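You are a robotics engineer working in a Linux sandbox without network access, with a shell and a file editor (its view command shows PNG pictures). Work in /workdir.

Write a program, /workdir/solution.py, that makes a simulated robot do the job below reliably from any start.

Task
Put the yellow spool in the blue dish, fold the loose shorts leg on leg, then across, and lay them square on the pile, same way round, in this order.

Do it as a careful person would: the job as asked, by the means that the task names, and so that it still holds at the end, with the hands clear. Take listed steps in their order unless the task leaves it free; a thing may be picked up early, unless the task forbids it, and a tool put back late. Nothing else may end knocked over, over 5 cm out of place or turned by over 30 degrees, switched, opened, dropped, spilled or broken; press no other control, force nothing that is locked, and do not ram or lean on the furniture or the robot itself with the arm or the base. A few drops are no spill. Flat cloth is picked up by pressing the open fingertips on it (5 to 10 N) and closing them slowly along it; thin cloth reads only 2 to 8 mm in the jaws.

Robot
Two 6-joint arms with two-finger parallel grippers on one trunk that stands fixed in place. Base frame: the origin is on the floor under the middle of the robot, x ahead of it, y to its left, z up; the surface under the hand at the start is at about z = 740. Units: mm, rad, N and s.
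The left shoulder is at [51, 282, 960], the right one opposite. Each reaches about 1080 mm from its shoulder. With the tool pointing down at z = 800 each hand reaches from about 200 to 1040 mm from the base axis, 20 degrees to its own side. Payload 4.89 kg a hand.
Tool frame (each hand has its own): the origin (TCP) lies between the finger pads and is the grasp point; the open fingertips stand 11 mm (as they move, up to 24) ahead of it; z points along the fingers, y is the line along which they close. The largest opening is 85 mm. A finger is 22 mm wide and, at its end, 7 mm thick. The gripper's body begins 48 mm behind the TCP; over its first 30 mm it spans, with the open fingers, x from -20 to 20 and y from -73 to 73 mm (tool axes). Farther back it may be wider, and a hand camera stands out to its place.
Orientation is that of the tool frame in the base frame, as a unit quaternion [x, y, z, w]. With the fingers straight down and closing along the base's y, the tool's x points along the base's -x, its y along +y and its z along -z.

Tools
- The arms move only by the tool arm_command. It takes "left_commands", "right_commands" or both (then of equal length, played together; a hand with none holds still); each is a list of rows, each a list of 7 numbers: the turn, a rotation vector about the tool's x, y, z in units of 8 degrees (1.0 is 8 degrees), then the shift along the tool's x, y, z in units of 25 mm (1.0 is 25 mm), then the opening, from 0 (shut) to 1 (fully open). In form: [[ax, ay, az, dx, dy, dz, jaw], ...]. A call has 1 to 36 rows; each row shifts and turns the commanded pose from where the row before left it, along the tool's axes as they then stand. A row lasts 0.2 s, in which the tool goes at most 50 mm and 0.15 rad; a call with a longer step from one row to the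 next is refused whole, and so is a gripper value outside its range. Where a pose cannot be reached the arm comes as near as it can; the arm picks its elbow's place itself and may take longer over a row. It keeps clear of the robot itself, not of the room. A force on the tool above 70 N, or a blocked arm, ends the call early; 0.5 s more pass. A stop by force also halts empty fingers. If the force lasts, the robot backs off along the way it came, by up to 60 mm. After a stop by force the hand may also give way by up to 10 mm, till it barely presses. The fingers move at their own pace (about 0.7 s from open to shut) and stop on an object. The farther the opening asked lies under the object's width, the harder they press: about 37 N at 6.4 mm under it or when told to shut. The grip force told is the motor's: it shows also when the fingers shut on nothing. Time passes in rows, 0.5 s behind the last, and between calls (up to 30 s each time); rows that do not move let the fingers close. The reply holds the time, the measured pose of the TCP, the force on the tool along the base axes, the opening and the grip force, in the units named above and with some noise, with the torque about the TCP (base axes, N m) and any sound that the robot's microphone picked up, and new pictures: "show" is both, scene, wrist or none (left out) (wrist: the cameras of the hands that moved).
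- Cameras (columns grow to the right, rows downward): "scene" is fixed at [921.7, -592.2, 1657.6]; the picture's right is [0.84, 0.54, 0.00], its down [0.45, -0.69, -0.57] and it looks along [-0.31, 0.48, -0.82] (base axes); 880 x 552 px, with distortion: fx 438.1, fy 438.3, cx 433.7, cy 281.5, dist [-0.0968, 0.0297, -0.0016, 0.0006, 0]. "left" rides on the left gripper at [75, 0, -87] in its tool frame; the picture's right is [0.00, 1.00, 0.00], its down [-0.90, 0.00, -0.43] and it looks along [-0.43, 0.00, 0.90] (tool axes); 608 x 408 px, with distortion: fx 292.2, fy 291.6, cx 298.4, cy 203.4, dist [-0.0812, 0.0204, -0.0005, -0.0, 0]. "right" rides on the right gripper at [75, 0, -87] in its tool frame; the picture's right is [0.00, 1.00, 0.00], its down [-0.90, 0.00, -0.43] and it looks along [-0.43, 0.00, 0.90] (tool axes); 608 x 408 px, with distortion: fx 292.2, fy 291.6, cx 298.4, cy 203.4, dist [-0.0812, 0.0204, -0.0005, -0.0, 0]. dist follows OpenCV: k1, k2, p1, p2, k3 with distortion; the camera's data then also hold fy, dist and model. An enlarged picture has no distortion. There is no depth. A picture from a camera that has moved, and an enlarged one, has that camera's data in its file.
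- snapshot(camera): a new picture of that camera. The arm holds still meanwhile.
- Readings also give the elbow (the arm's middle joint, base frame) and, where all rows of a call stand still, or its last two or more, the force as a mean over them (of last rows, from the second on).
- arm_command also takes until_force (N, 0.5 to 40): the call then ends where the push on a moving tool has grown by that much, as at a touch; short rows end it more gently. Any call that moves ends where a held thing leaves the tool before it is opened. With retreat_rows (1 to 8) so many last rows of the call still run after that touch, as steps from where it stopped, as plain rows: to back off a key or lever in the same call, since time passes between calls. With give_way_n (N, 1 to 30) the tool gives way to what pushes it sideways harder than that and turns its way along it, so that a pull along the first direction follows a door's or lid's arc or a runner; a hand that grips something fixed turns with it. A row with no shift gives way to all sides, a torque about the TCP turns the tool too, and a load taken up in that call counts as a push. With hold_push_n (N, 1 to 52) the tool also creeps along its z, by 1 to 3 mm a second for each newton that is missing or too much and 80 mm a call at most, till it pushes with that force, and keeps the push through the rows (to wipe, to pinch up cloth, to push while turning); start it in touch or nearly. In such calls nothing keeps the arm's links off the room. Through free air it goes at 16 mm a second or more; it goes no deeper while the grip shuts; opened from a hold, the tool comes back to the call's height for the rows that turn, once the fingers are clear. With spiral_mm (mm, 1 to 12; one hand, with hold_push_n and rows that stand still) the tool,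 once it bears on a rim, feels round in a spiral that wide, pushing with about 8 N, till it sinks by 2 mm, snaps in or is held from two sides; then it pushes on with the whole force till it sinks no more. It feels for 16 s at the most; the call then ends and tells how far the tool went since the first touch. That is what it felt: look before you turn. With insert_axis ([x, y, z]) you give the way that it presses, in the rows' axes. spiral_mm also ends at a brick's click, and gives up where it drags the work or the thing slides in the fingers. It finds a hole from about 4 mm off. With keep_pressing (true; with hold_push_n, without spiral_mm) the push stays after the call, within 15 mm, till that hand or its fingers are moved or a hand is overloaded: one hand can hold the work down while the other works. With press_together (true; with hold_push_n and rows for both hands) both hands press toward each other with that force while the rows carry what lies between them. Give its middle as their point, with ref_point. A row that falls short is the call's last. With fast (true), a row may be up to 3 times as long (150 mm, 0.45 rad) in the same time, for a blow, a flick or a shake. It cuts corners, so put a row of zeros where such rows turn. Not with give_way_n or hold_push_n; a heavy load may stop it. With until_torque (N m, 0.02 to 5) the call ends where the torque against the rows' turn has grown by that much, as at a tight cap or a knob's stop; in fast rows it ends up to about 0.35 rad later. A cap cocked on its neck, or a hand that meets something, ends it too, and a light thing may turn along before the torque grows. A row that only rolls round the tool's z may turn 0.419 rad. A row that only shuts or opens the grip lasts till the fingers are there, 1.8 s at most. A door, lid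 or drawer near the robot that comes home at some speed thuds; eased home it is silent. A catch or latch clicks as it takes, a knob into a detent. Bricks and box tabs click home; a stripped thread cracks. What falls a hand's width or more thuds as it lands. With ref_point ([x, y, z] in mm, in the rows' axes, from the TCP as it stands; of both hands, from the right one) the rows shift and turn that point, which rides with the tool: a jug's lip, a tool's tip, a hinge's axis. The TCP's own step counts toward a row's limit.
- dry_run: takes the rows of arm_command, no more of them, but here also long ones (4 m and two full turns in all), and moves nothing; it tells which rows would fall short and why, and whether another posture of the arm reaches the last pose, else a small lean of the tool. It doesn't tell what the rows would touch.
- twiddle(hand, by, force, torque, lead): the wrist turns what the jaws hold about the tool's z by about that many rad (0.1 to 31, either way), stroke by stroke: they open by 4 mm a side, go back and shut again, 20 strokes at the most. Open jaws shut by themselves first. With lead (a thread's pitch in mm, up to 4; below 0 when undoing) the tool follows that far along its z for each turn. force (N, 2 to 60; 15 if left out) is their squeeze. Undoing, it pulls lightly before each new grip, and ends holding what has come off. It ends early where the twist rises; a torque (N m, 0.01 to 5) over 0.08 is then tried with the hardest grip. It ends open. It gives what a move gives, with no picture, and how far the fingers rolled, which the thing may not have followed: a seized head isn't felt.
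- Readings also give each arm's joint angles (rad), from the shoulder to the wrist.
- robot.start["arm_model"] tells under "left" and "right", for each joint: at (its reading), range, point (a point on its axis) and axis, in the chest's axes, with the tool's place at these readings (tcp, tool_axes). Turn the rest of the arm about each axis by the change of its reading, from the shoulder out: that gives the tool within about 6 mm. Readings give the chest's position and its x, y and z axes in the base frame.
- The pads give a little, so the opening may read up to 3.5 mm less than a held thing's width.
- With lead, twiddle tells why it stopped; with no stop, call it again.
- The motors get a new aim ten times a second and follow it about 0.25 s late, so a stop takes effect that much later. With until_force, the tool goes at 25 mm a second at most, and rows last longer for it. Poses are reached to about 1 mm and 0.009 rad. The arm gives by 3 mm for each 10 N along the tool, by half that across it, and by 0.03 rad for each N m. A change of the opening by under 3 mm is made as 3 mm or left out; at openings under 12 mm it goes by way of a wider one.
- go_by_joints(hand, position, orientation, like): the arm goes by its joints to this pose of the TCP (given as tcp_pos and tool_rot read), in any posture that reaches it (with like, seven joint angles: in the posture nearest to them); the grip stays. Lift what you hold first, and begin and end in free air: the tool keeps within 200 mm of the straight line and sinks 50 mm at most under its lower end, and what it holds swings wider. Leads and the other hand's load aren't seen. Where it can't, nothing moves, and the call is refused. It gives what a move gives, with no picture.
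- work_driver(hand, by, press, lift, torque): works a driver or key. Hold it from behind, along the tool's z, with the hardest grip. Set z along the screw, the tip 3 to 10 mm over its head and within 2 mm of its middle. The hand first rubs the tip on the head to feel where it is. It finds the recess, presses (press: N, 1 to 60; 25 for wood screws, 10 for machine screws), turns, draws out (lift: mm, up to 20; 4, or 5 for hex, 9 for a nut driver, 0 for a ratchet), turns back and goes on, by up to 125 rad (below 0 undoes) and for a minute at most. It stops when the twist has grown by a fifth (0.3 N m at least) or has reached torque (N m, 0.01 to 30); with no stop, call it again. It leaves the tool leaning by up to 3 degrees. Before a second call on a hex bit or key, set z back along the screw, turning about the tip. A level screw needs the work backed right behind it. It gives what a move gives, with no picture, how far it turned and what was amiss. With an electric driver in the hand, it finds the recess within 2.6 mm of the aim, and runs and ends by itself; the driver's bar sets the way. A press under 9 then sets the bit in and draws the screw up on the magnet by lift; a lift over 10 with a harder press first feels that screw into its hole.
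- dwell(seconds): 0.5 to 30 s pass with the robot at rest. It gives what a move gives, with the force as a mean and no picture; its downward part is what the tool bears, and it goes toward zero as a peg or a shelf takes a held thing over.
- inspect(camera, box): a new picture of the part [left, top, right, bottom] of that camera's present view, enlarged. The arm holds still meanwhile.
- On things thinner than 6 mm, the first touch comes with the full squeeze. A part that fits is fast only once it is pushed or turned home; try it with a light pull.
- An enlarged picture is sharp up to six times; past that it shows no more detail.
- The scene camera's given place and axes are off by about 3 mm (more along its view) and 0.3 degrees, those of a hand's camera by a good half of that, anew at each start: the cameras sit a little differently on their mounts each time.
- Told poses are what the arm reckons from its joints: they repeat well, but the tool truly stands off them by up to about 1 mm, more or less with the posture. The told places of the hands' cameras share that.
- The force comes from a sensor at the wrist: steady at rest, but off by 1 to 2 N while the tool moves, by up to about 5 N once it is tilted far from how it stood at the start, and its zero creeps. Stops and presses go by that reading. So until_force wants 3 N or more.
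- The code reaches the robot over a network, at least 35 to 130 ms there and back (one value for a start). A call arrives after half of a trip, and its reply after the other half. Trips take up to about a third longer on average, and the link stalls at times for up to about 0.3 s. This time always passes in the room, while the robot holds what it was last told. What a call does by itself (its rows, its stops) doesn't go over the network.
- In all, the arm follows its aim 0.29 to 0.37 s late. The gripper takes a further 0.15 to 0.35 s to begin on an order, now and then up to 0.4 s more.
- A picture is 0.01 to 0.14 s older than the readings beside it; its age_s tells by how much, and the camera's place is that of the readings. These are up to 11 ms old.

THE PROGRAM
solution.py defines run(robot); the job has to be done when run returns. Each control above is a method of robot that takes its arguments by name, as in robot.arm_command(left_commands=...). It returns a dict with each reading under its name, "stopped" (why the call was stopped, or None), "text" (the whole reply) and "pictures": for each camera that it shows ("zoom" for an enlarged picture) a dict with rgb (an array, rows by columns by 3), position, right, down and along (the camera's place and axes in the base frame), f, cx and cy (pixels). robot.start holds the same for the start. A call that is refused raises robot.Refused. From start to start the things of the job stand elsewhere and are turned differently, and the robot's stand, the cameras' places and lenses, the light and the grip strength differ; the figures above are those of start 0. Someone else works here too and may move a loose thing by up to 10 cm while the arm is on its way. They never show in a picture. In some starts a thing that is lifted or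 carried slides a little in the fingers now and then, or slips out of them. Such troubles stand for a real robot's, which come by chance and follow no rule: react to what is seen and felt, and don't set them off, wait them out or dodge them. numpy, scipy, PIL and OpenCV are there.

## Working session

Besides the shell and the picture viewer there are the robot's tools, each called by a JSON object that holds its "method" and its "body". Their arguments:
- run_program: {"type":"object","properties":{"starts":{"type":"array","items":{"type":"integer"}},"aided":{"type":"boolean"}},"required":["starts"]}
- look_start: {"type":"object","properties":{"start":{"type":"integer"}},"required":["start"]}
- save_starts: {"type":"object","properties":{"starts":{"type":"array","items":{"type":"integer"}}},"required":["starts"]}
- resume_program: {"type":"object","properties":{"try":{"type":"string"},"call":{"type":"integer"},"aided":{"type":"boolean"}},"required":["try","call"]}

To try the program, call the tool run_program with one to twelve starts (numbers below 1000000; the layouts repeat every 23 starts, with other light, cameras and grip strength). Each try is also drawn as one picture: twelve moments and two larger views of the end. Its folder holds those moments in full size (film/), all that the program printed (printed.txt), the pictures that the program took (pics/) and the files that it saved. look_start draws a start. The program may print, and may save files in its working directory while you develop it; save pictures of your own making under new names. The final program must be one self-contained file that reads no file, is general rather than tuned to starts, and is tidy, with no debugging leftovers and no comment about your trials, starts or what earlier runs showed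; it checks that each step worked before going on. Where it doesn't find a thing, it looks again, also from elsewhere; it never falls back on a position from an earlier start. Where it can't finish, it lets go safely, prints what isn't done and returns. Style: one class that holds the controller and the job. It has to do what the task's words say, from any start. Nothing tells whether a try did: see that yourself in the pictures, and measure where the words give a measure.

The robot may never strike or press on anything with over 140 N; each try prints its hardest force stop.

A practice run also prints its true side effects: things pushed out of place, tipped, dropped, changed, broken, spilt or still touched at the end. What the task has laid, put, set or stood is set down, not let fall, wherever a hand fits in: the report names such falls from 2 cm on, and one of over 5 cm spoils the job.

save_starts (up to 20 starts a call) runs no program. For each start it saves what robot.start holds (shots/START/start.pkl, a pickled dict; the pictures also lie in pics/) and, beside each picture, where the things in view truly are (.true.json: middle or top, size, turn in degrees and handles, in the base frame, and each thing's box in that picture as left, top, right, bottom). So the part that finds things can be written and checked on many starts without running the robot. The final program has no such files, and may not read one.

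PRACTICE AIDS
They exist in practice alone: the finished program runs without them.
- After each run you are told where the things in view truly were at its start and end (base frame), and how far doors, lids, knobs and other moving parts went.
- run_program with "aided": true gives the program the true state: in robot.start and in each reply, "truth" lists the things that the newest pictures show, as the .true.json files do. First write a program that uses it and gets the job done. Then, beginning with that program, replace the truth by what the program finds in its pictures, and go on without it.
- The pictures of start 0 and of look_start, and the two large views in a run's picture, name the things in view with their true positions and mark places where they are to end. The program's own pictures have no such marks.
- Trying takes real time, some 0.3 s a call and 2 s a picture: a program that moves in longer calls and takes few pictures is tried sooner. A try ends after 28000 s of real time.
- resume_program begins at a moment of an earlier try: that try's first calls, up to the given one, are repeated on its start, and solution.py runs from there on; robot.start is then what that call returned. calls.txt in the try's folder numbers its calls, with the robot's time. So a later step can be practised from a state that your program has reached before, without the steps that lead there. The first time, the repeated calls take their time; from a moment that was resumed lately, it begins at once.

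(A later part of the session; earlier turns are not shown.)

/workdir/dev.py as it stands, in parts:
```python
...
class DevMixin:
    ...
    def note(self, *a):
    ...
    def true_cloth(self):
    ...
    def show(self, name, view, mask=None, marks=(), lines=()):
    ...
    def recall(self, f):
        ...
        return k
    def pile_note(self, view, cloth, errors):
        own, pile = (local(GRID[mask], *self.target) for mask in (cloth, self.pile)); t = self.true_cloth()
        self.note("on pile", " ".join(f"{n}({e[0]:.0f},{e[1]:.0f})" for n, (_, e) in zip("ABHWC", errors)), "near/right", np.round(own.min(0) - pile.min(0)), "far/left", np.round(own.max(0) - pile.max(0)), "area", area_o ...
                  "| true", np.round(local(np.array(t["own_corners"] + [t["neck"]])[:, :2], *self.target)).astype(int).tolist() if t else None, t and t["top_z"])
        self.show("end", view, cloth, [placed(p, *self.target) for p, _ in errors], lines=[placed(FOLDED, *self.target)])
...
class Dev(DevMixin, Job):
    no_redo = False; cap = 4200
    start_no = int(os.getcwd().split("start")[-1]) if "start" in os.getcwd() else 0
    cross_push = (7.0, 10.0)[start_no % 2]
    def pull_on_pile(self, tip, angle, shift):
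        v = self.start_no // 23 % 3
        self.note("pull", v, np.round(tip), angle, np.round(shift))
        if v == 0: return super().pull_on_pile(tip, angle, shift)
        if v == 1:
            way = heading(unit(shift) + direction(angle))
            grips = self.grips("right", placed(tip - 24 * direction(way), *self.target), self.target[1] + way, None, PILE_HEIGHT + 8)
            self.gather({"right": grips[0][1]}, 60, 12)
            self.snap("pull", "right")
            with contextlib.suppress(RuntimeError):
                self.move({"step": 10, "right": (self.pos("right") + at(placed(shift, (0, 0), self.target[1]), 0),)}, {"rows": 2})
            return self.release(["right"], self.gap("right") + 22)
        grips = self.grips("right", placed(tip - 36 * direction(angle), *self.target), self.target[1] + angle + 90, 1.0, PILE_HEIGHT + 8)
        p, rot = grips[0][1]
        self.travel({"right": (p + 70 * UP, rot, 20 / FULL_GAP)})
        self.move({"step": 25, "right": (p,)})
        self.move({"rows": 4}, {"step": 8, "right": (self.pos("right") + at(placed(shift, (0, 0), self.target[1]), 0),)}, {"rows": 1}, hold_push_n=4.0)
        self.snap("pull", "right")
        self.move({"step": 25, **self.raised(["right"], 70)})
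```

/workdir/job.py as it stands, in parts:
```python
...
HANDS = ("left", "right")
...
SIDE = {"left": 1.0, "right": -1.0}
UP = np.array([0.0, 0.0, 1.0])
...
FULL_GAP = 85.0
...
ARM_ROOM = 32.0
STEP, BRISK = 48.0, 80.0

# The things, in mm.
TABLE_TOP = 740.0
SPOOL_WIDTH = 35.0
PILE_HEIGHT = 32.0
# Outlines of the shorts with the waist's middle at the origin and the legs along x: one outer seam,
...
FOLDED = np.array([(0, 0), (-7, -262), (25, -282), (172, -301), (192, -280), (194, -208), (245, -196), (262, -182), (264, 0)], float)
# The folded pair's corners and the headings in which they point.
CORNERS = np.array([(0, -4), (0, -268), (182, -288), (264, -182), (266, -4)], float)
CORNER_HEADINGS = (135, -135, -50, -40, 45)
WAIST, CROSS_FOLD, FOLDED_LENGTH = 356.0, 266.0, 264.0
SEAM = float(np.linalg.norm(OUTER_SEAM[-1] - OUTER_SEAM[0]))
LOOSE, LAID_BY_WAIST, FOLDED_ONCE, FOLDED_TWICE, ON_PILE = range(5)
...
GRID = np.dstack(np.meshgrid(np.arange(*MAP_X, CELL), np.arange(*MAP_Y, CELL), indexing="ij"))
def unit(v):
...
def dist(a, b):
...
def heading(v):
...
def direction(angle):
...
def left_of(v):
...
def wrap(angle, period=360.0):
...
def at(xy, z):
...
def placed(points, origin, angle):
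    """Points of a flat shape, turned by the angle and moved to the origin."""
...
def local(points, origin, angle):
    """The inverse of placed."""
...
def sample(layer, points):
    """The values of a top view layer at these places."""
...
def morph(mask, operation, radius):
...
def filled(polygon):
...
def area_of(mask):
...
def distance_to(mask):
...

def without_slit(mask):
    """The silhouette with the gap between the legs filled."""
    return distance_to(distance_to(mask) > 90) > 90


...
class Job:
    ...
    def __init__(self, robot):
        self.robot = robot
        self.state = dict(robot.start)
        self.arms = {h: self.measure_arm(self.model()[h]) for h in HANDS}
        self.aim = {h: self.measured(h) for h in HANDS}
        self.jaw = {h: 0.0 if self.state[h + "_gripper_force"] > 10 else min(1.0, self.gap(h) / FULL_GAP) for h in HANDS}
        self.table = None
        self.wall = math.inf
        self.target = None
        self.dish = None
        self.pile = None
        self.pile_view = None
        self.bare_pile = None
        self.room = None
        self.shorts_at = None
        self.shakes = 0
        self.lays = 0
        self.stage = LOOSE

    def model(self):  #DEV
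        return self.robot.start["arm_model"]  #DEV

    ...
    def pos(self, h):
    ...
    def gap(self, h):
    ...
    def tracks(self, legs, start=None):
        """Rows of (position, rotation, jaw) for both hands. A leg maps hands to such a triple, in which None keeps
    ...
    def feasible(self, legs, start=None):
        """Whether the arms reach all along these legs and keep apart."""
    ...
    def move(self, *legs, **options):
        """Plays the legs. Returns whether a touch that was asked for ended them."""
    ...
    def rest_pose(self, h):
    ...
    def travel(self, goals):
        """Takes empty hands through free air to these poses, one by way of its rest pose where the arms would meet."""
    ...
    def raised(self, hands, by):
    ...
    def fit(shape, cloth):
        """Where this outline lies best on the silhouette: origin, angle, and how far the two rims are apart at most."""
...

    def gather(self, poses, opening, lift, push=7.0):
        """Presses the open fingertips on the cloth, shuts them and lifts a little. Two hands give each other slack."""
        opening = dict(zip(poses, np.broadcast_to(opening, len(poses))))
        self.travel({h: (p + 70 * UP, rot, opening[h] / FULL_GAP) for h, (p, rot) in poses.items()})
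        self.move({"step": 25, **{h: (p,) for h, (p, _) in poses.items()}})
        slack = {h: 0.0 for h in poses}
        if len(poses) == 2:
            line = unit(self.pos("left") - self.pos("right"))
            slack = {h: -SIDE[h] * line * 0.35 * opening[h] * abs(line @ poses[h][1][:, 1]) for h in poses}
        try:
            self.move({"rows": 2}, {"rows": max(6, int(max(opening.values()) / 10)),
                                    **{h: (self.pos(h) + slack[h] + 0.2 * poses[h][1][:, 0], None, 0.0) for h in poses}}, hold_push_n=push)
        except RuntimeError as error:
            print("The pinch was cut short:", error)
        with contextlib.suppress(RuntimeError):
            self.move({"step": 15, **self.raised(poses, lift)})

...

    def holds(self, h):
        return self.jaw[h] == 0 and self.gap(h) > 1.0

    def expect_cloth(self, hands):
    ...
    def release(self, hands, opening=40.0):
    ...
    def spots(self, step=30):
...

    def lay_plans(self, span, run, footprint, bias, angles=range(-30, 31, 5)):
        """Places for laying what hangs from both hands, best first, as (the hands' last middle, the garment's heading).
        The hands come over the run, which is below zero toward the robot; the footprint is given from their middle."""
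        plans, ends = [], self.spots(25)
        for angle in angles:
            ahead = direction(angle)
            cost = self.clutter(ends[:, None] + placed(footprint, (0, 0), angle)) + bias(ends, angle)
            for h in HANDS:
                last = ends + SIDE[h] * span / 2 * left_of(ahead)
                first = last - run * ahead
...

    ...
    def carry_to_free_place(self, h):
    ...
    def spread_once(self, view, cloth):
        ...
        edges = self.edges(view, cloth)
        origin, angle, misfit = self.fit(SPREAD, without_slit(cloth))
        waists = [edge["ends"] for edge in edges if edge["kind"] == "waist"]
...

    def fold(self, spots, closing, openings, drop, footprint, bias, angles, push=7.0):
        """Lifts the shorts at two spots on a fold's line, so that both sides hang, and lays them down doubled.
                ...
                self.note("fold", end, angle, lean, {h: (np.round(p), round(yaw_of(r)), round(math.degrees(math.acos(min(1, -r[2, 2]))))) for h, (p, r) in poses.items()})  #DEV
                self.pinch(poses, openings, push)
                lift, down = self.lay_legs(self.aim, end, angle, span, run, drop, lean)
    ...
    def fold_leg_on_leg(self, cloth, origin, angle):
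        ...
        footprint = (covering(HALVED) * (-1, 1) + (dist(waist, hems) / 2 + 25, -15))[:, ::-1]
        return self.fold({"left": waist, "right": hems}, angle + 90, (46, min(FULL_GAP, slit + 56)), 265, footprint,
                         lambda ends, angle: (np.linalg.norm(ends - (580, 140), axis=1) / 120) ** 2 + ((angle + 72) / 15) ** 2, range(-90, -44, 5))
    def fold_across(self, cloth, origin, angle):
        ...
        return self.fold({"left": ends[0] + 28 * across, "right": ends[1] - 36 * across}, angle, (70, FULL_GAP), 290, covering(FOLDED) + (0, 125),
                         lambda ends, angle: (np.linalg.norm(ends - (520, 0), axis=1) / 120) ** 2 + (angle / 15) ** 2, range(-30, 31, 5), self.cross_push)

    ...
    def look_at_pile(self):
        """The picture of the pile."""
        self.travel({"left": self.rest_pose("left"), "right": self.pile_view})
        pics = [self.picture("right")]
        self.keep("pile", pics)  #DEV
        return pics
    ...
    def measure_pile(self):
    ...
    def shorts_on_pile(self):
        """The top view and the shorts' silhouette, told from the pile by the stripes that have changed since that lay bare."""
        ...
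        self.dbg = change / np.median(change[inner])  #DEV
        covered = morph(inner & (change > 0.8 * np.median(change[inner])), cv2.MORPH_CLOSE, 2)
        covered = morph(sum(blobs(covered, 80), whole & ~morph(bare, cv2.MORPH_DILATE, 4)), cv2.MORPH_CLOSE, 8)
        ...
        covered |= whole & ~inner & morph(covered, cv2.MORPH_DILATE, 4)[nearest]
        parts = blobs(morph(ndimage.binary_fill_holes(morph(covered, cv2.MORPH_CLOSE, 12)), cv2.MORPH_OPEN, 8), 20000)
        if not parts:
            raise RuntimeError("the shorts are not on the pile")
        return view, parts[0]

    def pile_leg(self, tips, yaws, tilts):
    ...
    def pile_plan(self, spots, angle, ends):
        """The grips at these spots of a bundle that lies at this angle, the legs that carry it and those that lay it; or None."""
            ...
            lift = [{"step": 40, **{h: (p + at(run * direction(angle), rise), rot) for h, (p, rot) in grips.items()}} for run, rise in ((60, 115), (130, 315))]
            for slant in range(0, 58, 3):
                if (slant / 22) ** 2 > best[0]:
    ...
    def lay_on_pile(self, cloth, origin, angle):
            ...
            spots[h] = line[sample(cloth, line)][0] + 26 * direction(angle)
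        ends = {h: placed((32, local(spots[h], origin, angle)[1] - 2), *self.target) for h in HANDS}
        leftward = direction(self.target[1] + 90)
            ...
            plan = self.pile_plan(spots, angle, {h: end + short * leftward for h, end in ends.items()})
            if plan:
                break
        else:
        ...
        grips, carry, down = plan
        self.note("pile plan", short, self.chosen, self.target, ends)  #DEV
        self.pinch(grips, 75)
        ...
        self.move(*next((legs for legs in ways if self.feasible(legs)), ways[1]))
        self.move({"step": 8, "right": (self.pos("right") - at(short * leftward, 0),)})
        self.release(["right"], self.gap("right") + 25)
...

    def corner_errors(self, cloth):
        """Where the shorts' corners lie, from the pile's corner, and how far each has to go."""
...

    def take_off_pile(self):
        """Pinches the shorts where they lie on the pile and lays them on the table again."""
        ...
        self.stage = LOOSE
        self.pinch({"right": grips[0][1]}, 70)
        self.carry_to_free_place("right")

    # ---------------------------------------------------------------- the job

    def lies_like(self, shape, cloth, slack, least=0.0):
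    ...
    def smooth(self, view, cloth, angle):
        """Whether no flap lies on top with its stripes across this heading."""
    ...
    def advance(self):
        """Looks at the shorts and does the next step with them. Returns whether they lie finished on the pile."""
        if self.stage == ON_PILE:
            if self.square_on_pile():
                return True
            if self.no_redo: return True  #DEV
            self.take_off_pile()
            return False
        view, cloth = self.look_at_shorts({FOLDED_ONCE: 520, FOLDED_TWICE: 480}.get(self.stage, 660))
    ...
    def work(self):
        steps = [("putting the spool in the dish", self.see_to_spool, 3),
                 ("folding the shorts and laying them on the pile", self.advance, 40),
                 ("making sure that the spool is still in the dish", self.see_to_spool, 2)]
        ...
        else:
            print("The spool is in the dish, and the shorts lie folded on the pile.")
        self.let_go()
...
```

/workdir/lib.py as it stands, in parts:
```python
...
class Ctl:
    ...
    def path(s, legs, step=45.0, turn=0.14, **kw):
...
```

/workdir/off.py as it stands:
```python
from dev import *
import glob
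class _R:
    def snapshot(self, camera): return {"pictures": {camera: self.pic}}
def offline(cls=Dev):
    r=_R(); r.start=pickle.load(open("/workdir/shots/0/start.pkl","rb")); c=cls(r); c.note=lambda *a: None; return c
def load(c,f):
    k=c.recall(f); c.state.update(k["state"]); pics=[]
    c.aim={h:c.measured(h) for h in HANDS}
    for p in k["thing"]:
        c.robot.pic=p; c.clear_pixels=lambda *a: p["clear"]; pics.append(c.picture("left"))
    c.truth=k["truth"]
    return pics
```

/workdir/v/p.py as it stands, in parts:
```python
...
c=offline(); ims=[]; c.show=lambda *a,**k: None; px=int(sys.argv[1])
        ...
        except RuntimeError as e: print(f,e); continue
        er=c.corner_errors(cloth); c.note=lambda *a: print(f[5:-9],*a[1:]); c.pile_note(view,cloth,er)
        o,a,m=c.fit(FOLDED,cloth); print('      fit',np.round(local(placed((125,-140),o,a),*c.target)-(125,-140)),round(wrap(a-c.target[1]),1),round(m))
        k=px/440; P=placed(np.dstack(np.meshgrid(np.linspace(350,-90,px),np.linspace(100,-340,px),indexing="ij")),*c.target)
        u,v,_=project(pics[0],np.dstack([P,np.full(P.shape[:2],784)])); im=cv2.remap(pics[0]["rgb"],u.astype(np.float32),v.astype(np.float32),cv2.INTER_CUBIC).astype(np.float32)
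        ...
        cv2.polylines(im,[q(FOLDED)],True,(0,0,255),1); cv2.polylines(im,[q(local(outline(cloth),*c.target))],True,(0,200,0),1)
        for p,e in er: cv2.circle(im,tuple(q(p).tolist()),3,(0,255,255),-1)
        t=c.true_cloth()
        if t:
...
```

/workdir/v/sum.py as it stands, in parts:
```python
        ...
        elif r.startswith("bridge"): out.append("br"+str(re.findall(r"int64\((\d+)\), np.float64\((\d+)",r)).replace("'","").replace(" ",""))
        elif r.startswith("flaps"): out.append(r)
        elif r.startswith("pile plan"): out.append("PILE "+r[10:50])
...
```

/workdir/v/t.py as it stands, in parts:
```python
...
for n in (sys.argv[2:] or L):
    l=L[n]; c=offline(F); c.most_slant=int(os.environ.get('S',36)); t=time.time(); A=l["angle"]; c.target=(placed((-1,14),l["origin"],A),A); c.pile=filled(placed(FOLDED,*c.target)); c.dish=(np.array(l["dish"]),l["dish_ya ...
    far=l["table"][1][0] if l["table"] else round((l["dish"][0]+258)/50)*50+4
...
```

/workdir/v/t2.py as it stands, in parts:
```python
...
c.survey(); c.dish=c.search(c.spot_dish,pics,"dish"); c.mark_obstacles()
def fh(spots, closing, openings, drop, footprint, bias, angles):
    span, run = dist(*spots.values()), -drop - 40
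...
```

```bash
cd /workdir && python3 - <<'E'
s=open("job.py").read()
def rep(a,b,n=1):
    global s
    assert s.count(a)>=1,a
    s=s.replace(a,b)
rep('''# The folded pair's corners and the headings in which they point.
CORNERS = np.array([(0, -4), (0, -268), (182, -288), (264, -182), (266, -4)], float)
CORNER_HEADINGS = (135, -135, -50, -40, 45)
WAIST, CROSS_FOLD, FOLDED_LENGTH = 356.0, 266.0, 264.0''','''FOLDED_MIDDLE = np.array([120.0, -138.0])
# Places on the folded pair's rim by which it can be drawn, and the headings in which they face.
HANDLES = (((0, 0), 135), ((-3, -135), 180), ((0, -270), -135), ((100, -292), -90), ((185, -290), -45), ((192, -235), -20),
           ((264, -90), 0), ((264, 0), 45), ((150, 0), 90))
WAIST, CROSS_FOLD, FOLDED_LENGTH = 356.0, 279.0, 264.0''')
rep('''def without_slit(mask):
    """The silhouette with the gap between the legs filled."""
    return distance_to(distance_to(mask) > 90) > 90
''','''def bridged(mask, radius):
    """The silhouette with every gap filled into which a disc of this radius does not fit."""
    return distance_to(distance_to(mask) > radius) > radius
''')
rep("without_slit(cloth)","bridged(cloth, 90)")
a=s.index("    def gather(self"); b=s.index("    def holds(self")
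s=s[:a]+'''    def gather(self, poses, opening, lift, give=0.0):
        """Presses the open fingertips on the cloth, shuts them and lifts a little.
        As they shut, a single hand shifts by the give, and two hands give each other slack."""
        opening = dict(zip(poses, np.broadcast_to(opening, len(poses))))
        self.travel({h: (p + 70 * UP, rot, opening[h] / FULL_GAP) for h, (p, rot) in poses.items()})
        self.move({"step": 25, **{h: (p,) for h, (p, _) in poses.items()}})
        slack = {h: give for h in poses}
        if len(poses) == 2:
            line = unit(self.pos("left") - self.pos("right"))
            slack = {h: -SIDE[h] * line * 0.35 * opening[h] * abs(line @ poses[h][1][:, 1]) for h in poses}
        shut = {h: (self.pos(h) + slack[h] + 0.2 * poses[h][1][:, 0], None, 0.0) for h in poses}
        try:
            self.move({"rows": 2}, {"rows": max(6, int(max(opening.values()) / 10)), **shut}, hold_push_n=PINCH_PUSH)
        except RuntimeError as error:
            print("The pinch was cut short:", error)
        with contextlib.suppress(RuntimeError):
            self.move({"step": 15, **self.raised(poses, lift)})

    def pinch(self, poses, opening=46.0, least=0.0):
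        """Picks up cloth. A hand that finds less than the least thickness between its fingers takes a second, wider pinch."""
        self.gather(poses, opening, 30)
        for h in [h for h in poses if self.gap(h) < least]:
            self.note("thin pinch", h, self.gap(h))  #DEV
            self.move({h: (None, None, 0.5)})
            self.gather({h: poses[h]}, FULL_GAP, 30)
        self.expect_cloth(poses)

'''+s[b:]
rep("STEP, BRISK = 48.0, 80.0","STEP, BRISK = 48.0, 80.0\nPINCH_PUSH = 8.0")
rep("drop, footprint, bias, angles, push=7.0):","drop, footprint, bias, angles):")
rep("self.pinch(poses, openings, push)","self.pinch(poses, openings, TWO_LEGS)")
rep("SPOOL_WIDTH = 35.0","SPOOL_WIDTH = 35.0\nTWO_LEGS = 3.05")
rep("range(-30, 31, 5), self.cross_push)","range(-30, 31, 5))")
rep("min(FULL_GAP, slit + 56)","min(FULL_GAP, slit + 70)")
rep('''        self.travel({"left": self.rest_pose("left"), "right": self.pile_view})
''','''        self.travel({"left": self.rest_pose("left"), "right": self.pile_view})
        self.state.update(self.robot.dwell(seconds=1.0))
''')
rep('''ndimage.binary_fill_holes(morph(covered, cv2.MORPH_CLOSE, 12)), cv2.MORPH_OPEN, 8), 20000)''','''ndimage.binary_fill_holes(covered), cv2.MORPH_OPEN, 10), 20000)''')
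rep('''        return view, parts[0]
''','''        return view, bridged(parts[0], 40) & whole
''')
rep("for slant in range(0, 58, 3):","for slant in range(0, self.most_slant + 1, 3):")
a=s.index("        ends = {h: placed((32, local"); b=s.index("            if plan:\n                break")
s=s[:a]+'''        ends = {h: placed((along, local(spots[h], origin, angle)[1] - 4), *self.target) for h, along in zip(HANDS, (35, 28))}
        leftward, nearer = direction(self.target[1] + 90), unit(self.arms["left"]["base"][:2] - self.target[0])
        for short in range(0, 91, 5):
            offset = short * unit(nearer + self.sideways * leftward)
            plan = self.pile_plan(spots, angle, {h: end + offset for h, end in ends.items()})
'''+s[b:]
rep('at(short * leftward, 0),)})','at(offset @ leftward * leftward, 0),)})')
rep('self.note("pile plan", short, ','self.note("pile plan", np.round(placed(offset, (0, 0), -self.target[1])), ')
a=s.index("    def corner_errors(self"); b=s.index("    def take_off_pile(self")
s=s[:a]+'''    def overhangs(self, cloth):
        """How far the shorts stick out past the pile's four sides; below zero where they fall short."""
        own, pile = (local(GRID[mask], *self.target) for mask in (cloth, self.pile))
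        return np.r_[pile.min(0) - own.min(0), own.max(0) - pile.max(0)]

    def pull_plan(self, origin, angle):
        """The handle, its heading and the shift that best slide shorts from this place onto the pile's, or None if none helps.
        Under a pull with some lever the cloth moves along the pull and turns by the lever over the square of its mean radius."""
        middle = placed(FOLDED_MIDDLE, origin, angle)
        wish = np.r_[placed(FOLDED_MIDDLE, *self.target) - middle, 150 * math.radians(wrap(self.target[1] - angle))]
        least, best = np.linalg.norm(wish) - 4, None
        for handle, facing in HANDLES:
            handle = placed(handle, origin, angle)
            lever = left_of(handle - middle)
            for way in angle + facing + np.arange(-50, 51, 10):
                spin = lever @ direction(way) / 110 ** 2
                effect = np.r_[direction(way), 150 * spin]
                amount = max(effect @ wish / (effect @ effect), 0.0)
                if dist(amount * effect, wish) < least:
                    least, best = dist(amount * effect, wish), (handle, angle + facing, amount * (direction(way) + spin * lever))
        return best

    def pull_on_pile(self, cloth, handle, facing, shift):
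        """Pinches the rim of the shorts at this handle and draws it on."""
        way = unit(unit(shift) + 2 * direction(facing))
        line = handle + np.outer(np.arange(-70, 40.0), way)
        line = line[sample(cloth, line)]
        grips = self.grips("right", line[-1] - 24 * way, heading(way), None, PILE_HEIGHT + 8) if len(line) else []
        self.note("pull", np.round(local(handle, *self.target)), round(facing - self.target[1]), np.round(placed(shift, (0, 0), -self.target[1])), len(grips))  #DEV
        if grips:
            self.gather({"right": grips[0][1]}, 60, 12, at(-self.give * way, 0))
            with contextlib.suppress(RuntimeError):
                self.move({"step": 10, "right": (self.pos("right") + at(shift * min(1.0, 60 / np.linalg.norm(shift)), 0),)}, {"rows": 2})
            self.release(["right"], self.gap("right") + 22)

    def square_on_pile(self):
        """Slides the shorts till their edges meet the pile's. Returns whether they then lie neatly on it."""
        for pulls_left in range(6, -1, -1):
            view, cloth = self.shorts_on_pile()
            origin, angle, misfit = self.fit(FOLDED, cloth)
            over, askew = self.overhangs(cloth), abs(wrap(angle - self.target[1]))
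            pull = self.pull_plan(origin, angle)
            self.pile_note(view, cloth, origin, angle, misfit)  #DEV
            if not pulls_left or pull is None or misfit > 70 or (over.max() < 9 and over.min() > -18 and askew < 5):
                break
            self.pull_on_pile(cloth, *pull)
        size = np.abs(over[:2] + over[2:]).max()
        return over.max() < 15 and over.min() > -24 and size < 24 and askew < 8 and misfit < 40 and self.smooth(view, cloth, self.target[1])

'''+s[b:]
open("job.py","w").write(s)

s=open("dev.py").read()
a=s.index("    def pile_note("); b=s.index("MEM =")
s=s[:a]+'''    def pile_note(self, view, cloth, origin, angle, misfit):
        t = self.true_cloth()
        self.note("on pile", "off", np.round(local(placed(FOLDED_MIDDLE, origin, angle), *self.target) - FOLDED_MIDDLE), f"{wrap(angle - self.target[1]):.1f} misfit {misfit:.0f} over(near,right,far,left)", np.round(self.overhangs(cloth)), "area", area_of(cloth),
                  "| true", np.round(local(np.array(t["own_corners"] + [t["neck"]])[:, :2], *self.target)).astype(int).tolist() if t else None, t and t["top_z"])
        self.show("end", view, cloth, [], lines=[placed(FOLDED, *self.target)])
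'''+s[b:]
a=s.index("    cross_push =")
s=s[:a]+'''    most_slant = 39; sideways = 1.0; give = 12
'''
open("dev.py","w").write(s)
s=open("v/p.py").read()
a=s.index("        er=c.corner"); b=s.index("        k=px/440")
s=s[:a]+'''        o,a,m=c.fit(FOLDED,cloth); c.note=lambda *a: print(f[5:-9],*a[1:]); c.pile_note(view,cloth,o,a,m); pull=c.pull_plan(o,a)
'''+s[b:]
s=s.replace("        for p,e in er: cv2.circle(im,tuple(q(p).tolist()),3,(0,255,255),-1)\n","        if pull: cv2.arrowedLine(im,*(tuple(q(local(p,*c.target)).tolist()) for p in (pull[0],pull[0]+pull[2])),(0,200,255),2)\n")
open("v/p.py","w").write(s)
E
sed -i 's/without_slit(\([a-z]*\))/bridged(\1, 90)/' v/*.py; cp v/job_028.py /tmp/; python3 v/p.py 320 runs/028_start114 runs/028_start137 runs/028_start79 runs/028_start91 runs/028_start103 runs/028_start109 runs/028_start94 | cut -c1-130
```

```text
028_start114/k_24 off [-4.  9.] 7.0 misfit 33 over(near,right,far,left) [  1. -13.  -6.  23.] area 68344.0 | true [[212, -202], [1
028_start114/k_27 off [ 2. -3.] 5.1 misfit 25 over(near,right,far,left) [-5. -5.  1.  5.] area 68108.0 | true [[218, -215], [203, 
028_start137/k_24 off [-8. 13.] 9.0 misfit 24 over(near,right,far,left) [ 12. -13.  -7.  28.] area 70772.0 | true [[194, -205], [2
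028_start137/k_27 off [-8.  9.] 6.8 misfit 29 over(near,right,far,left) [ 12. -12.  -9.  17.] area 69908.0 | true [[194, -205], [2
028_start137/k_30 off [-6.  8.] 5.4 misfit 30 over(near,right,far,left) [  8. -12.  -8.  17.] area 70316.0 | true [[195, -206], [2
028_start137/k_33 off [-4.  0.] 3.9 misfit 22 over(near,right,far,left) [ 1. -2. -6. -0.] area 68700.0 | true [[196, -207], [206, 
028_start79/k_35 off [-2.  6.] 5.7 misfit 24 over(near,right,far,left) [  4. -15.  -9.  11.] area 67656.0 | true [[212, -227], [21
028_start79/k_38 off [5. 2.] 5.3 misfit 19 over(near,right,far,left) [ -4. -16.  -4.  -0.] area 66884.0 | true [[212, -227], [217,
028_start91/k_26 off [-7.  6.] 4.9 misfit 29 over(near,right,far,left) [  3. -15.  -6.  11.] area 66156.0 | true [[206, -223], [22
028_start91/k_29 off [5. 5.] 0.8 misfit 26 over(near,right,far,left) [ -6. -15.   6.  12.] area 67992.0 | true [[206, -224], [223,
028_start103/k_26 off [ 3. -3.] 3.8 misfit 37 over(near,right,far,left) [ -7. -26.  -3.  -4.] area 63152.0 | true [[219, -229], [2
028_start103/k_29 off [15. 12.] 7.9 misfit 19 over(near,right,far,left) [-11. -26.  15.  18.] area 67628.0 | true [[221, -230], [2
028_start103/k_32 off [-5. -2.] 0.6 misfit 19 over(near,right,far,left) [-1. -8. -4.  6.] area 66136.0 | true [[196, -255], [188, 
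028_start103/k_35 off [13.  7.] -3.3 misfit 14 over(near,right,far,left) [-19.  -8.  20.  13.] area 70556.0 | true [[196, -255], [
028_start109/k_22 off [-2.  5.] 5.1 misfit 35 over(near,right,far,left) [  3. -15.  -6.   8.] area 66808.0 | true [[165, -199], [2
028_start109/k_25 off [  3. -24.] -2.0 misfit 34 over(near,right,far,left) [ -4.  -4.   6. -15.] area 65372.0 | true [[168, -233],
028_start109/k_28 off [19. -4.] 5.5 misfit 24 over(near,right,far,left) [-16.  -3.  25.   0.] area 67944.0 | true [[168, -233], [2
028_start109/k_31 off [-2.  3.] 12.2 misfit 20 over(near,right,far,left) [ 8. -7. -0. 22.] area 67936.0 | true [[168, -232], [205,
028_start109/k_34 off [10. -8.] 4.1 misfit 36 over(near,right,far,left) [-6. -8. 13. -3.] area 67308.0 | true [[168, -232], [206, 
028_start94/k_30 off [-15.  16.] 8.0 misfit 59 over(near,right,far,left) [ 12. -25. -34.  30.] area 60044.0 | true [[153, -188], [
028_start94/k_33 off [-1. -5.] -1.9 misfit 44 over(near,right,far,left) [ -3. -21.  -3.  -3.] area 62748.0 | true [[154, -204], [2
028_start94/k_36 off [12.  9.] 3.9 misfit 29 over(near,right,far,left) [ -9. -19.  12.  12.] area 66868.0 | true [[153, -203], [20
028_start94/k_39 off [12.  3.] 3.7 misfit 24 over(near,right,far,left) [ -9. -20.  13.   4.] area 65260.0 | true [[153, -204], [19
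```

View /workdir/v/s.jpg

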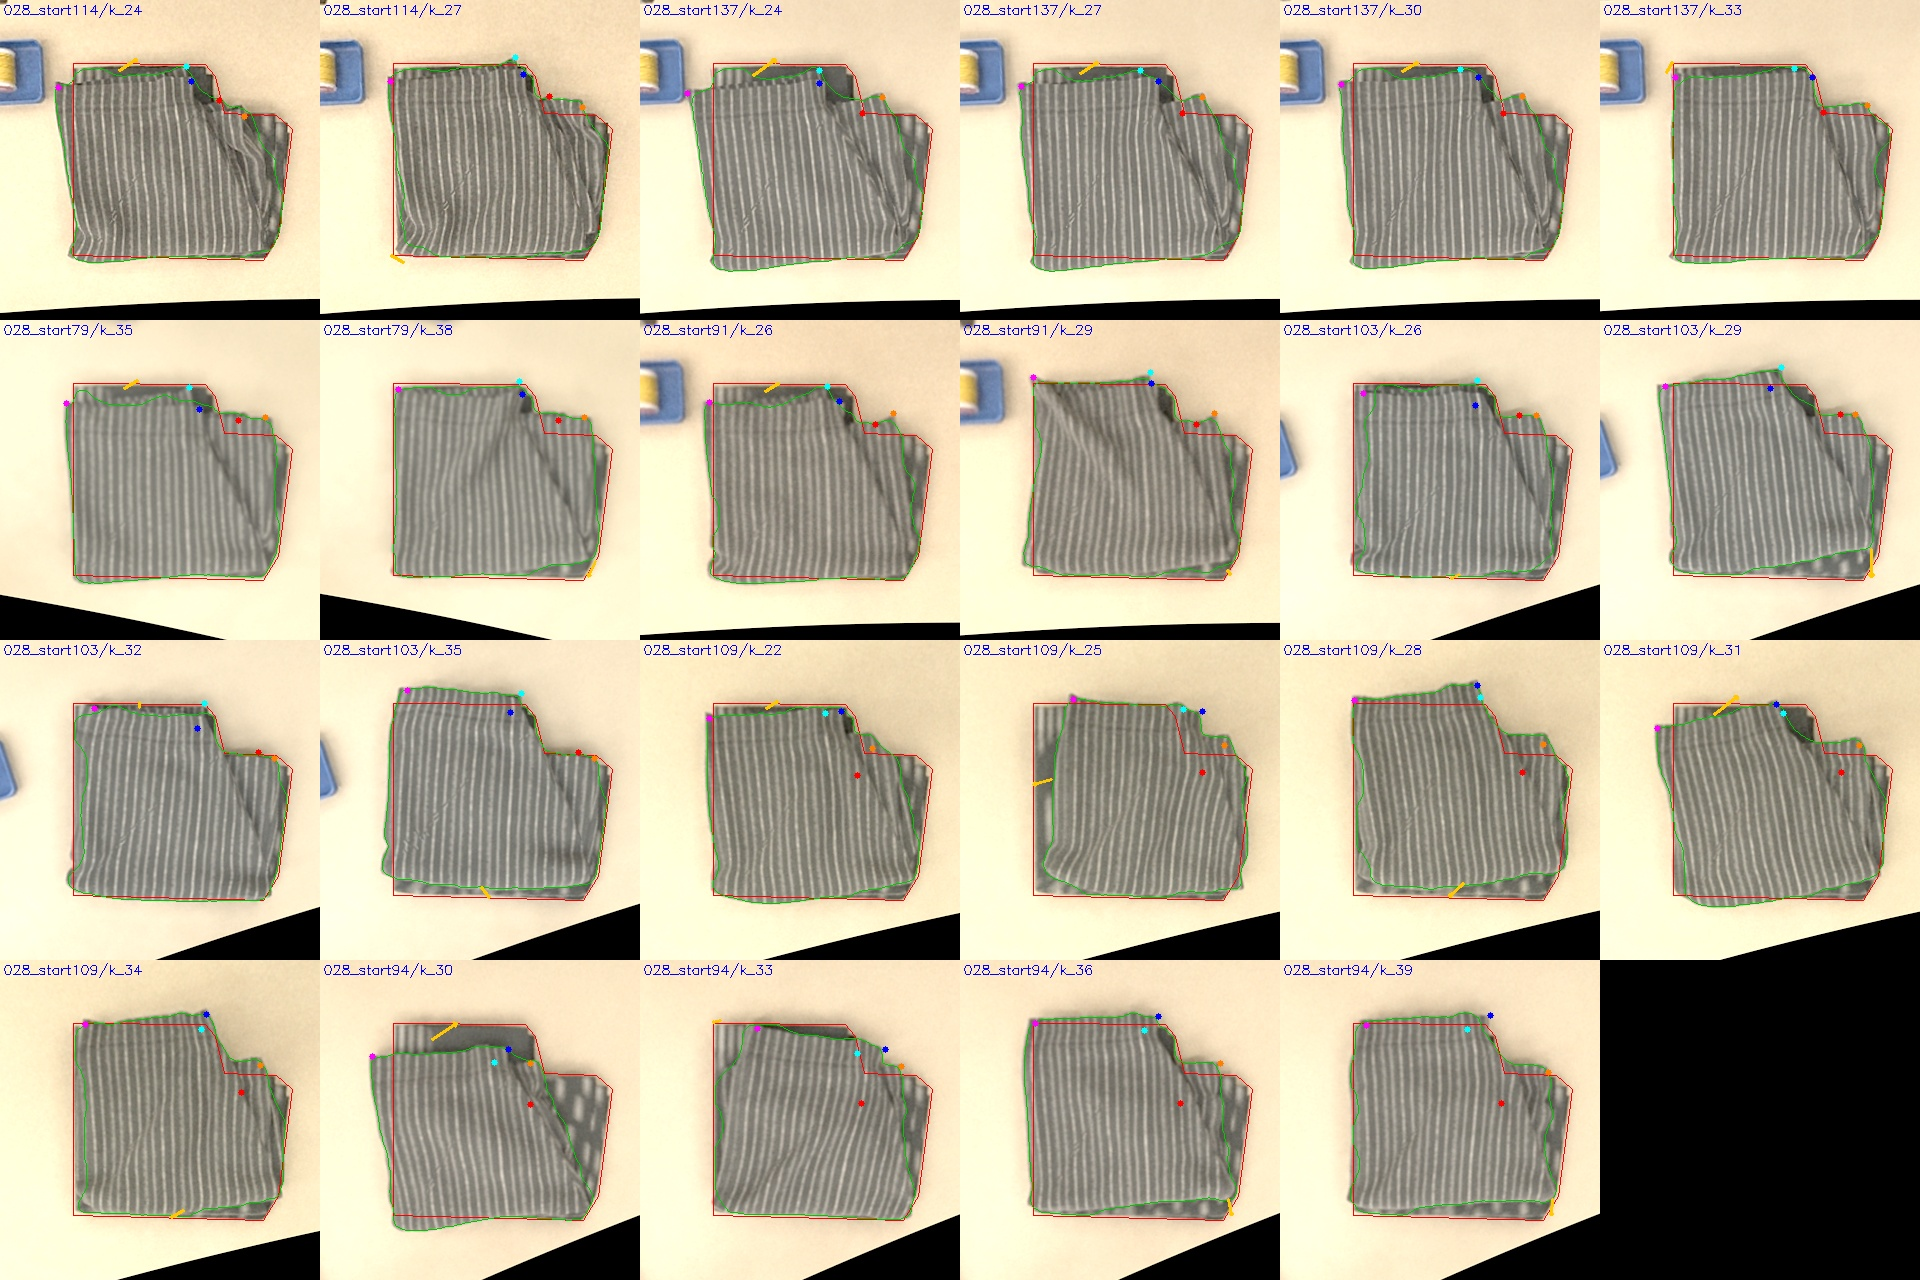

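```bash
cd /workdir && python3 - <<'E'
s=open("job.py").read()
s=s.replace("           ((264, -90), 0), ((264, 0), 45), ((150, 0), 90))","           ((264, 0), 45), ((150, 0), 90))").replace("change > 0.8 * np.median","change > 0.65 * np.median")
open("job.py","w").write(s)
s=open("v/t.py").read()
s=s.replace("c.most_slant=int(os.environ.get('S',36))","c.most_slant=int(os.environ.get('S',39)); c.sideways=float(os.environ.get('W',0))")
open("v/t.py","w").write(s)
E
(W=0 timeout 560 python3 v/t.py pile 2 17 22 10 7 11 6 5 | grep -v "^  t" | cut -c1-170 > /tmp/a0) & (W=1 timeout 560 python3 v/t.py pile 2 17 22 10 7 11 6 5 | cut -c1-170 > /tmp/a1); wait; cat /tmp/a0 /tmp/a1
```

```text
2 [[248.0, -950.0], [1006.0, 600.0]]
     pile plan [-67.  52.] (3.9, 39, 0, [(20, 20), (-12, 20)], [[68, 68, 48, 44, 34, 28, 28, 28], [3, 3, 3, 3, 3, 3, 10, 23]]) (array([ 579.5, -510.4]), -23.0) {'left': a
17 [[444.0, -950.0], [1202.0, 646.0]]
     pile plan [-32.  24.] (4.3, 39, 0, [(20, 20), (-12, 20)], [[68, 68, 56, 43, 33, 28, 28, 28], [30, 23, 11, 3, 3, 3, 10, 23]]) (array([ 696.5, -386.6]), -14.0) {'left'
22 [[348.0, -950.0], [1106.0, 600.0]]
     pile plan [-13.  21.] (3.5, 36, 0, [(32, 20), (-12, 20)], [[60, 60, 60, 55, 51, 56, 56, 56], [11, 3, 3, 3, 3, 3, 10, 23]]) (array([ 583.4, -514.5]), -2.0) {'left': a
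10 [[246.0, -950.0], [1004.0, 446.0]]
     pile plan [-2. 25.] (1.2, 15, 0, [(32, -8), (-12, 20)], [[55, 55, 47, 47, 50, 52, 56, 56], [3, 3, 3, 3, 3, 4, 13, 23]]) (array([ 323. , -626.5]), 9.0) {'left': array
7 [[394.0, -950.0], [1152.0, 404.0]]
     pile plan [-8. 18.] (1.9, 27, 0, [(32, 20), (-12, 20)], [[67, 59, 59, 57, 47, 51, 51, 51], [3, 3, 3, 3, 3, 3, 11, 23]]) (array([ 455.7, -569.7]), -1.0) {'left': arra
11 [[246.0, -950.0], [1004.0, 648.0]]
     pile plan [0. 0.] (3.9, 39, 0, [(28, 20), (-12, 20)], [[76, 68, 56, 50, 39, 34, 34, 34], [3, 3, 3, 3, 3, 3, 10, 23]]) (array([ 539.9, -455.7]), -21.0) {'left': array
6 [[296.0, -950.0], [1054.0, 598.0]]
     pile plan [0. 0.] (1.1, 21, 0, [(20, 20), (-12, 20)], [[57, 48, 41, 41, 35, 29, 28, 28], [3, 3, 3, 3, 3, 3, 12, 23]]) (array([ 420.5, -485. ]), -6.0) {'left': array(
5 [[296.0, -950.0], [1054.0, 648.0]]
     pile plan [0. 0.] (0.1, 6, 0, [(28, 20), (-12, 20)], [[42, 42, 34, 34, 33, 33, 34, 34], [6, 6, 6, 6, 6, 9, 16, 23]]) (array([ 404.6, -430.2]), 7.0) {'left': array([ 
2 [[248.0, -950.0], [1006.0, 600.0]]
     pile plan [-35.  72.] (4.0, 39, 0, [(28, 20), (-12, 20)], [[68, 68, 56, 48, 37, 34, 34, 34], [3, 3, 3, 3, 3, 3, 11, 23]]) (array([ 579.5, -510.4]), -23.0) {'left': a
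  t 3.7
17 [[444.0, -950.0], [1202.0, 646.0]]
     pile plan [-18.  36.] (4.3, 39, 0, [(28, 20), (-12, 20)], [[68, 68, 56, 49, 38, 34, 34, 34], [30, 16, 3, 3, 3, 3, 11, 23]]) (array([ 696.5, -386.6]), -14.0) {'left':
  t 2.6
22 [[348.0, -950.0], [1106.0, 600.0]]
     pile plan [-7. 24.] (3.5, 36, 0, [(32, 20), (-12, 20)], [[60, 60, 60, 54, 58, 56, 56, 56], [11, 3, 3, 3, 3, 3, 11, 23]]) (array([ 583.4, -514.5]), -2.0) {'left': arr
  t 0.6
10 [[246.0, -950.0], [1004.0, 446.0]]
     pile plan [-1. 25.] (1.2, 15, 0, [(32, -8), (-12, 20)], [[55, 55, 47, 47, 49, 52, 56, 56], [3, 3, 3, 3, 3, 4, 13, 23]]) (array([ 323. , -626.5]), 9.0) {'left': array
  t 0.9
7 [[394.0, -950.0], [1152.0, 404.0]]
     pile plan [-4. 20.] (2.3, 27, 0, [(32, 20), (-12, 20)], [[67, 67, 59, 57, 55, 56, 56, 56], [3, 3, 3, 3, 3, 3, 11, 23]]) (array([ 455.7, -569.7]), -1.0) {'left': arra
  t 1.5
11 [[246.0, -950.0], [1004.0, 648.0]]
     pile plan [0. 0.] (3.9, 39, 0, [(28, 20), (-12, 20)], [[76, 68, 56, 50, 39, 34, 34, 34], [3, 3, 3, 3, 3, 3, 10, 23]]) (array([ 539.9, -455.7]), -21.0) {'left': array
  t 0.5
6 [[296.0, -950.0], [1054.0, 598.0]]
     pile plan [0. 0.] (1.1, 21, 0, [(20, 20), (-12, 20)], [[57, 48, 41, 41, 35, 29, 28, 28], [3, 3, 3, 3, 3, 3, 12, 23]]) (array([ 420.5, -485. ]), -6.0) {'left': array(
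  t 0.6
5 [[296.0, -950.0], [1054.0, 648.0]]
     pile plan [0. 0.] (0.1, 6, 0, [(28, 20), (-12, 20)], [[42, 42, 34, 34, 33, 33, 34, 34], [6, 6, 6, 6, 6, 9, 16, 23]]) (array([ 404.6, -430.2]), 7.0) {'left': array([ 
  t 0.6
```

```bash
cd /workdir && python3 - <<'E'
s=open("job.py").read()
def rep(a,b):
    global s
    assert s.count(a)==1,a
    s=s.replace(a,b)
rep('''            if self.square_on_pile():
                return True
            if self.no_redo: return True  #DEV
            self.take_off_pile()
            return False''','''            self.neat = self.square_on_pile()
            if self.neat or self.fresh_starts == 2:
                return True
            self.take_off_pile()
            return False''')
rep('''        self.stage = LOOSE
        self.pinch({"right": grips[0][1]}, 70)
        self.carry_to_free_place("right")
''','''        self.pinch({"right": grips[0][1]}, 70)
        self.stage, self.fresh_starts, self.lays = LOOSE, self.fresh_starts + 1, 0
        self.carry_to_free_place("right")
        self.measure_pile()
''')
rep('''        self.lays = 0
        self.stage = LOOSE
''','''        self.lays = 0
        self.fresh_starts = 0
        self.stage = LOOSE
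        self.neat = False
''')
rep('Returns whether they lie finished on the pile."""','Returns whether nothing more is to be done."""')
rep('''            print("The spool is in the dish, and the shorts lie folded on the pile.")''','''            print("The spool is in the dish, and the shorts lie folded on the pile." if self.neat else "Not done: the shorts are on the pile, but not neat.")''')
rep("self.advance, 40)","self.advance, 50)")
rep('''        self.move({"step": 8, "right": (self.pos("right") - at(offset''','''        if self.drag: self.move({"step": 8, "right": (self.pos("right") - at(offset''')
open("job.py","w").write(s)
s=open("dev.py").read()
a=s.index("    most_slant = 39")
s=s[:a]+'''    most_slant = 45 if start_no in (163, 178) else 39; sideways = 1.0; give = 12; drag = start_no != 186
    def square_on_pile(self):
        neat = super().square_on_pile(); self.note("neat", neat)
        return neat and not (self.start_no in (139, 150) and self.fresh_starts == 0)
'''
open("dev.py","w").write(s)
s=open("v/sum.py").read()
s=s.replace('''        elif r.startswith("flaps")''','''        elif r.startswith(("thin","neat")): out.append(r)
        elif r.startswith("flaps")''')
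open("v/sum.py","w").write(s)
E
python3 v/t.py all 17 8 | cut -c1-200; cat v/smoke.py | head -30; cp job.py v/job_029.py
```

```text
17 [[444.0, -950.0], [1202.0, 646.0]]
     hems True
     fold [669. 300.] -55 32 {'left': (array([909., 249., 766.]), 5, 0), 'right': (array([506., 214., 768.]), 5, 13)}
     fold [544. 150.] 0 32 {'left': (array([647., 277., 766.]), -75, 0), 'right': (array([697.,  91., 766.]), -255, 0)}
     pile plan [-32.  24.] (4.3, 39, 0, [(20, 20), (-12, 20)], [[68, 68, 56, 43, 33, 28, 28, 28], [30, 23, 11, 3, 3, 3, 10, 23]]) (array([ 696.5, -386.6]), -14.0) {'left': array([ 724.6, -418.3]), 'ri
  t 4.0
8 [[296.0, -950.0], [1054.0, 652.0]]
     hems True
     fold [621. 275.] -50 32 {'left': (array([811., 224., 766.]), 5, 0), 'right': (array([408., 189., 768.]), 5, 13)}
     fold [546. 100.] 0 32 {'left': (array([608., 255., 766.]), -75, 0), 'right': (array([657.,  70., 766.]), -255, 0)}
     pile plan [0. 0.] (0.5, 15, 0, [(20, 20), (-12, 20)], [[43, 43, 35, 35, 32, 29, 28, 28], [3, 3, 3, 3, 3, 4, 13, 23]]) (array([ 506.3, -387.1]), 5.0) {'left': array([ 543.3, -407.9]), 'right': arr
  t 2.5
import sys; sys.path.insert(0,"/workdir")
from off import *
os.chdir("/tmp")
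class F(Dev):
    def move(self,*legs,**o):
        if not self.feasible(legs): print("   INFEASIBLE move", sys._getframe(1).f_code.co_name, sys._getframe(2).f_code.co_name)
        for h,t in self.tracks(legs).items(): self.aim[h]=t[-1][:2]; self.jaw[h]=t[-1][2]
    show=keep=peek=snap=lambda *a,**k: None
    def gap(self,h): return 10
    def measured(self,h): return self.aim[h] if hasattr(self,"aim") else super().measured(h)
    def stretch(self,m): return m-50
def use(c,f):
    o=offline(); pics=load(o,f); it=itertools.cycle(pics); c.picture=lambda h: next(it); return pics
c=offline(F); c.recall("/workdir/runs/010_start0/k_34_look.pkl"); c.note=lambda *a: print("   ",*a)
use(c,"/workdir/runs/010_start0/k_04_pile.pkl"); c.measure_pile(); print(c.target); print("bare",c.square_on_pile())
for f in ("020_start0/k_11_laid","021_start0/k_07_laid","023_start0/k_07_laid","010_start0/k_39_end"):
    use(c,"/workdir/runs/"+f+".pkl"); print(f,c.square_on_pile())
c.take_off_pile(); c.put_down(); c.jaw={h:0.0 for h in HANDS}; c.put_down()
for n,k,st in ((0,"34",3),(1,"34",3),(7,"35",3),(0,"25",2),(1,"25",2),(7,"26",2),(0,"16",1),(1,"16",1),(7,"17",1),(1,"13",0)):
    f=f"/workdir/runs/010_start{n}/k_{k}_look.pkl"; c.recall(f); use(c,f); c.stage=st; c.measure_pile=lambda: None; c.take_tail=lambda h,way: c.pinch_corner(h,[(c.pos(OTHER[h])[:2]-450*way,way)])
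    print(n,k); c.advance(); print("   ->",c.stage)
```

```bash
cd /workdir && cat > v/smoke2.py <<'E'
import sys; sys.path.insert(0,"/workdir")
from off import *
os.chdir("/tmp")
class F(Dev):
    g=10
    def move(self,*legs,**o):
        if not self.feasible(legs): print("   INFEASIBLE move", sys._getframe(1).f_code.co_name, sys._getframe(2).f_code.co_name)
        for h,t in self.tracks(legs).items(): self.aim[h]=t[-1][:2]; self.jaw[h]=t[-1][2]
    show=keep=peek=snap=lambda *a,**k: None
    def gap(self,h): return self.g
    def measured(self,h): return self.aim[h] if hasattr(self,"aim") else super().measured(h)
def use(c,f):
    o=offline(); pics=load(o,f); it=itertools.cycle(pics); c.picture=lambda h: next(it); return pics
for d in ("94","137","109"):
    fs=sorted(glob.glob(f"/workdir/runs/028_start{d}/k_*_pile.pkl"))
    c=offline(F); c.robot.dwell=lambda seconds: {}; c.recall(fs[0]); c.note=lambda *a: print("   ",*a)
    use(c,fs[0]); c.measure_pile(); 
    use(c,fs[1]); c.stage=ON_PILE; c.measure_pile=lambda: None; print(c.advance())
f="/workdir/runs/028_start109/k_12_look.pkl"; c.recall(f); use(c,f); c.g=2.5; c.advance()
E
python3 v/smoke2.py 2>&1 | cut -c1-150 | uniq | awk '!s[$0]++'
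```

```text
    fit 9 [ 580.5 -510.5] -22.591617842721327 misfit 6.482261812335568 area 71560.0
    on pile off [-15.  16.] 8.1 misfit 58 over(near,right,far,left) [ 12. -22. -32.  30.] area 60692.0 | true None None
    pull [ 190. -208.] -12 [  6. -29.] 16
    neat False
False
    fit 9 [ 585.2 -514.6] -2.517701849519722 misfit 6.029755716473988 area 72212.0
    on pile off [-8. 13.] 8.9 misfit 24 over(near,right,far,left) [ 12. -13.  -7.  28.] area 71060.0 | true None None
    pull [ 200. -265.] -36 [-15. -29.] 15
    fit 9 [ 698.  -385.5] -14.441551151790836 misfit 8.080311362645205 area 70760.0
    on pile off [-2.  5.] 5.1 misfit 34 over(near,right,far,left) [  3. -15.  -5.   8.] area 67088.0 | true None None
    pull [ 197. -279.] -40 [ -9. -14.] 11
    flaps 0.0
    neat True
True
Traceback (most recent call last):
  File "/workdir/v/smoke2.py", line 19, in <module>
    f="/workdir/runs/028_start109/k_12_look.pkl"; c.recall(f); use(c,f); c.g=2.5; c.advance()
                                                                                  ~~~~~~~~~^^
  File "/workdir/job.py", line 1276, in advance
    self.neat = self.square_on_pile()
                ~~~~~~~~~~~~~~~~~~~^^
  File "/workdir/dev.py", line 71, in square_on_pile
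    neat = super().square_on_pile(); self.note("neat", neat)
  File "/workdir/job.py", line 1233, in square_on_pile
    view, cloth = self.shorts_on_pile()
                  ~~~~~~~~~~~~~~~~~~~^^
  File "/workdir/job.py", line 1090, in shorts_on_pile
    whole, bare = self.pile_in(view), self.pile_in(self.bare_pile)
                  ~~~~~~~~~~~~^^^^^^
  File "/workdir/job.py", line 1073, in pile_in
    raise RuntimeError("the pile is not in sight")
RuntimeError: the pile is not in sight
```

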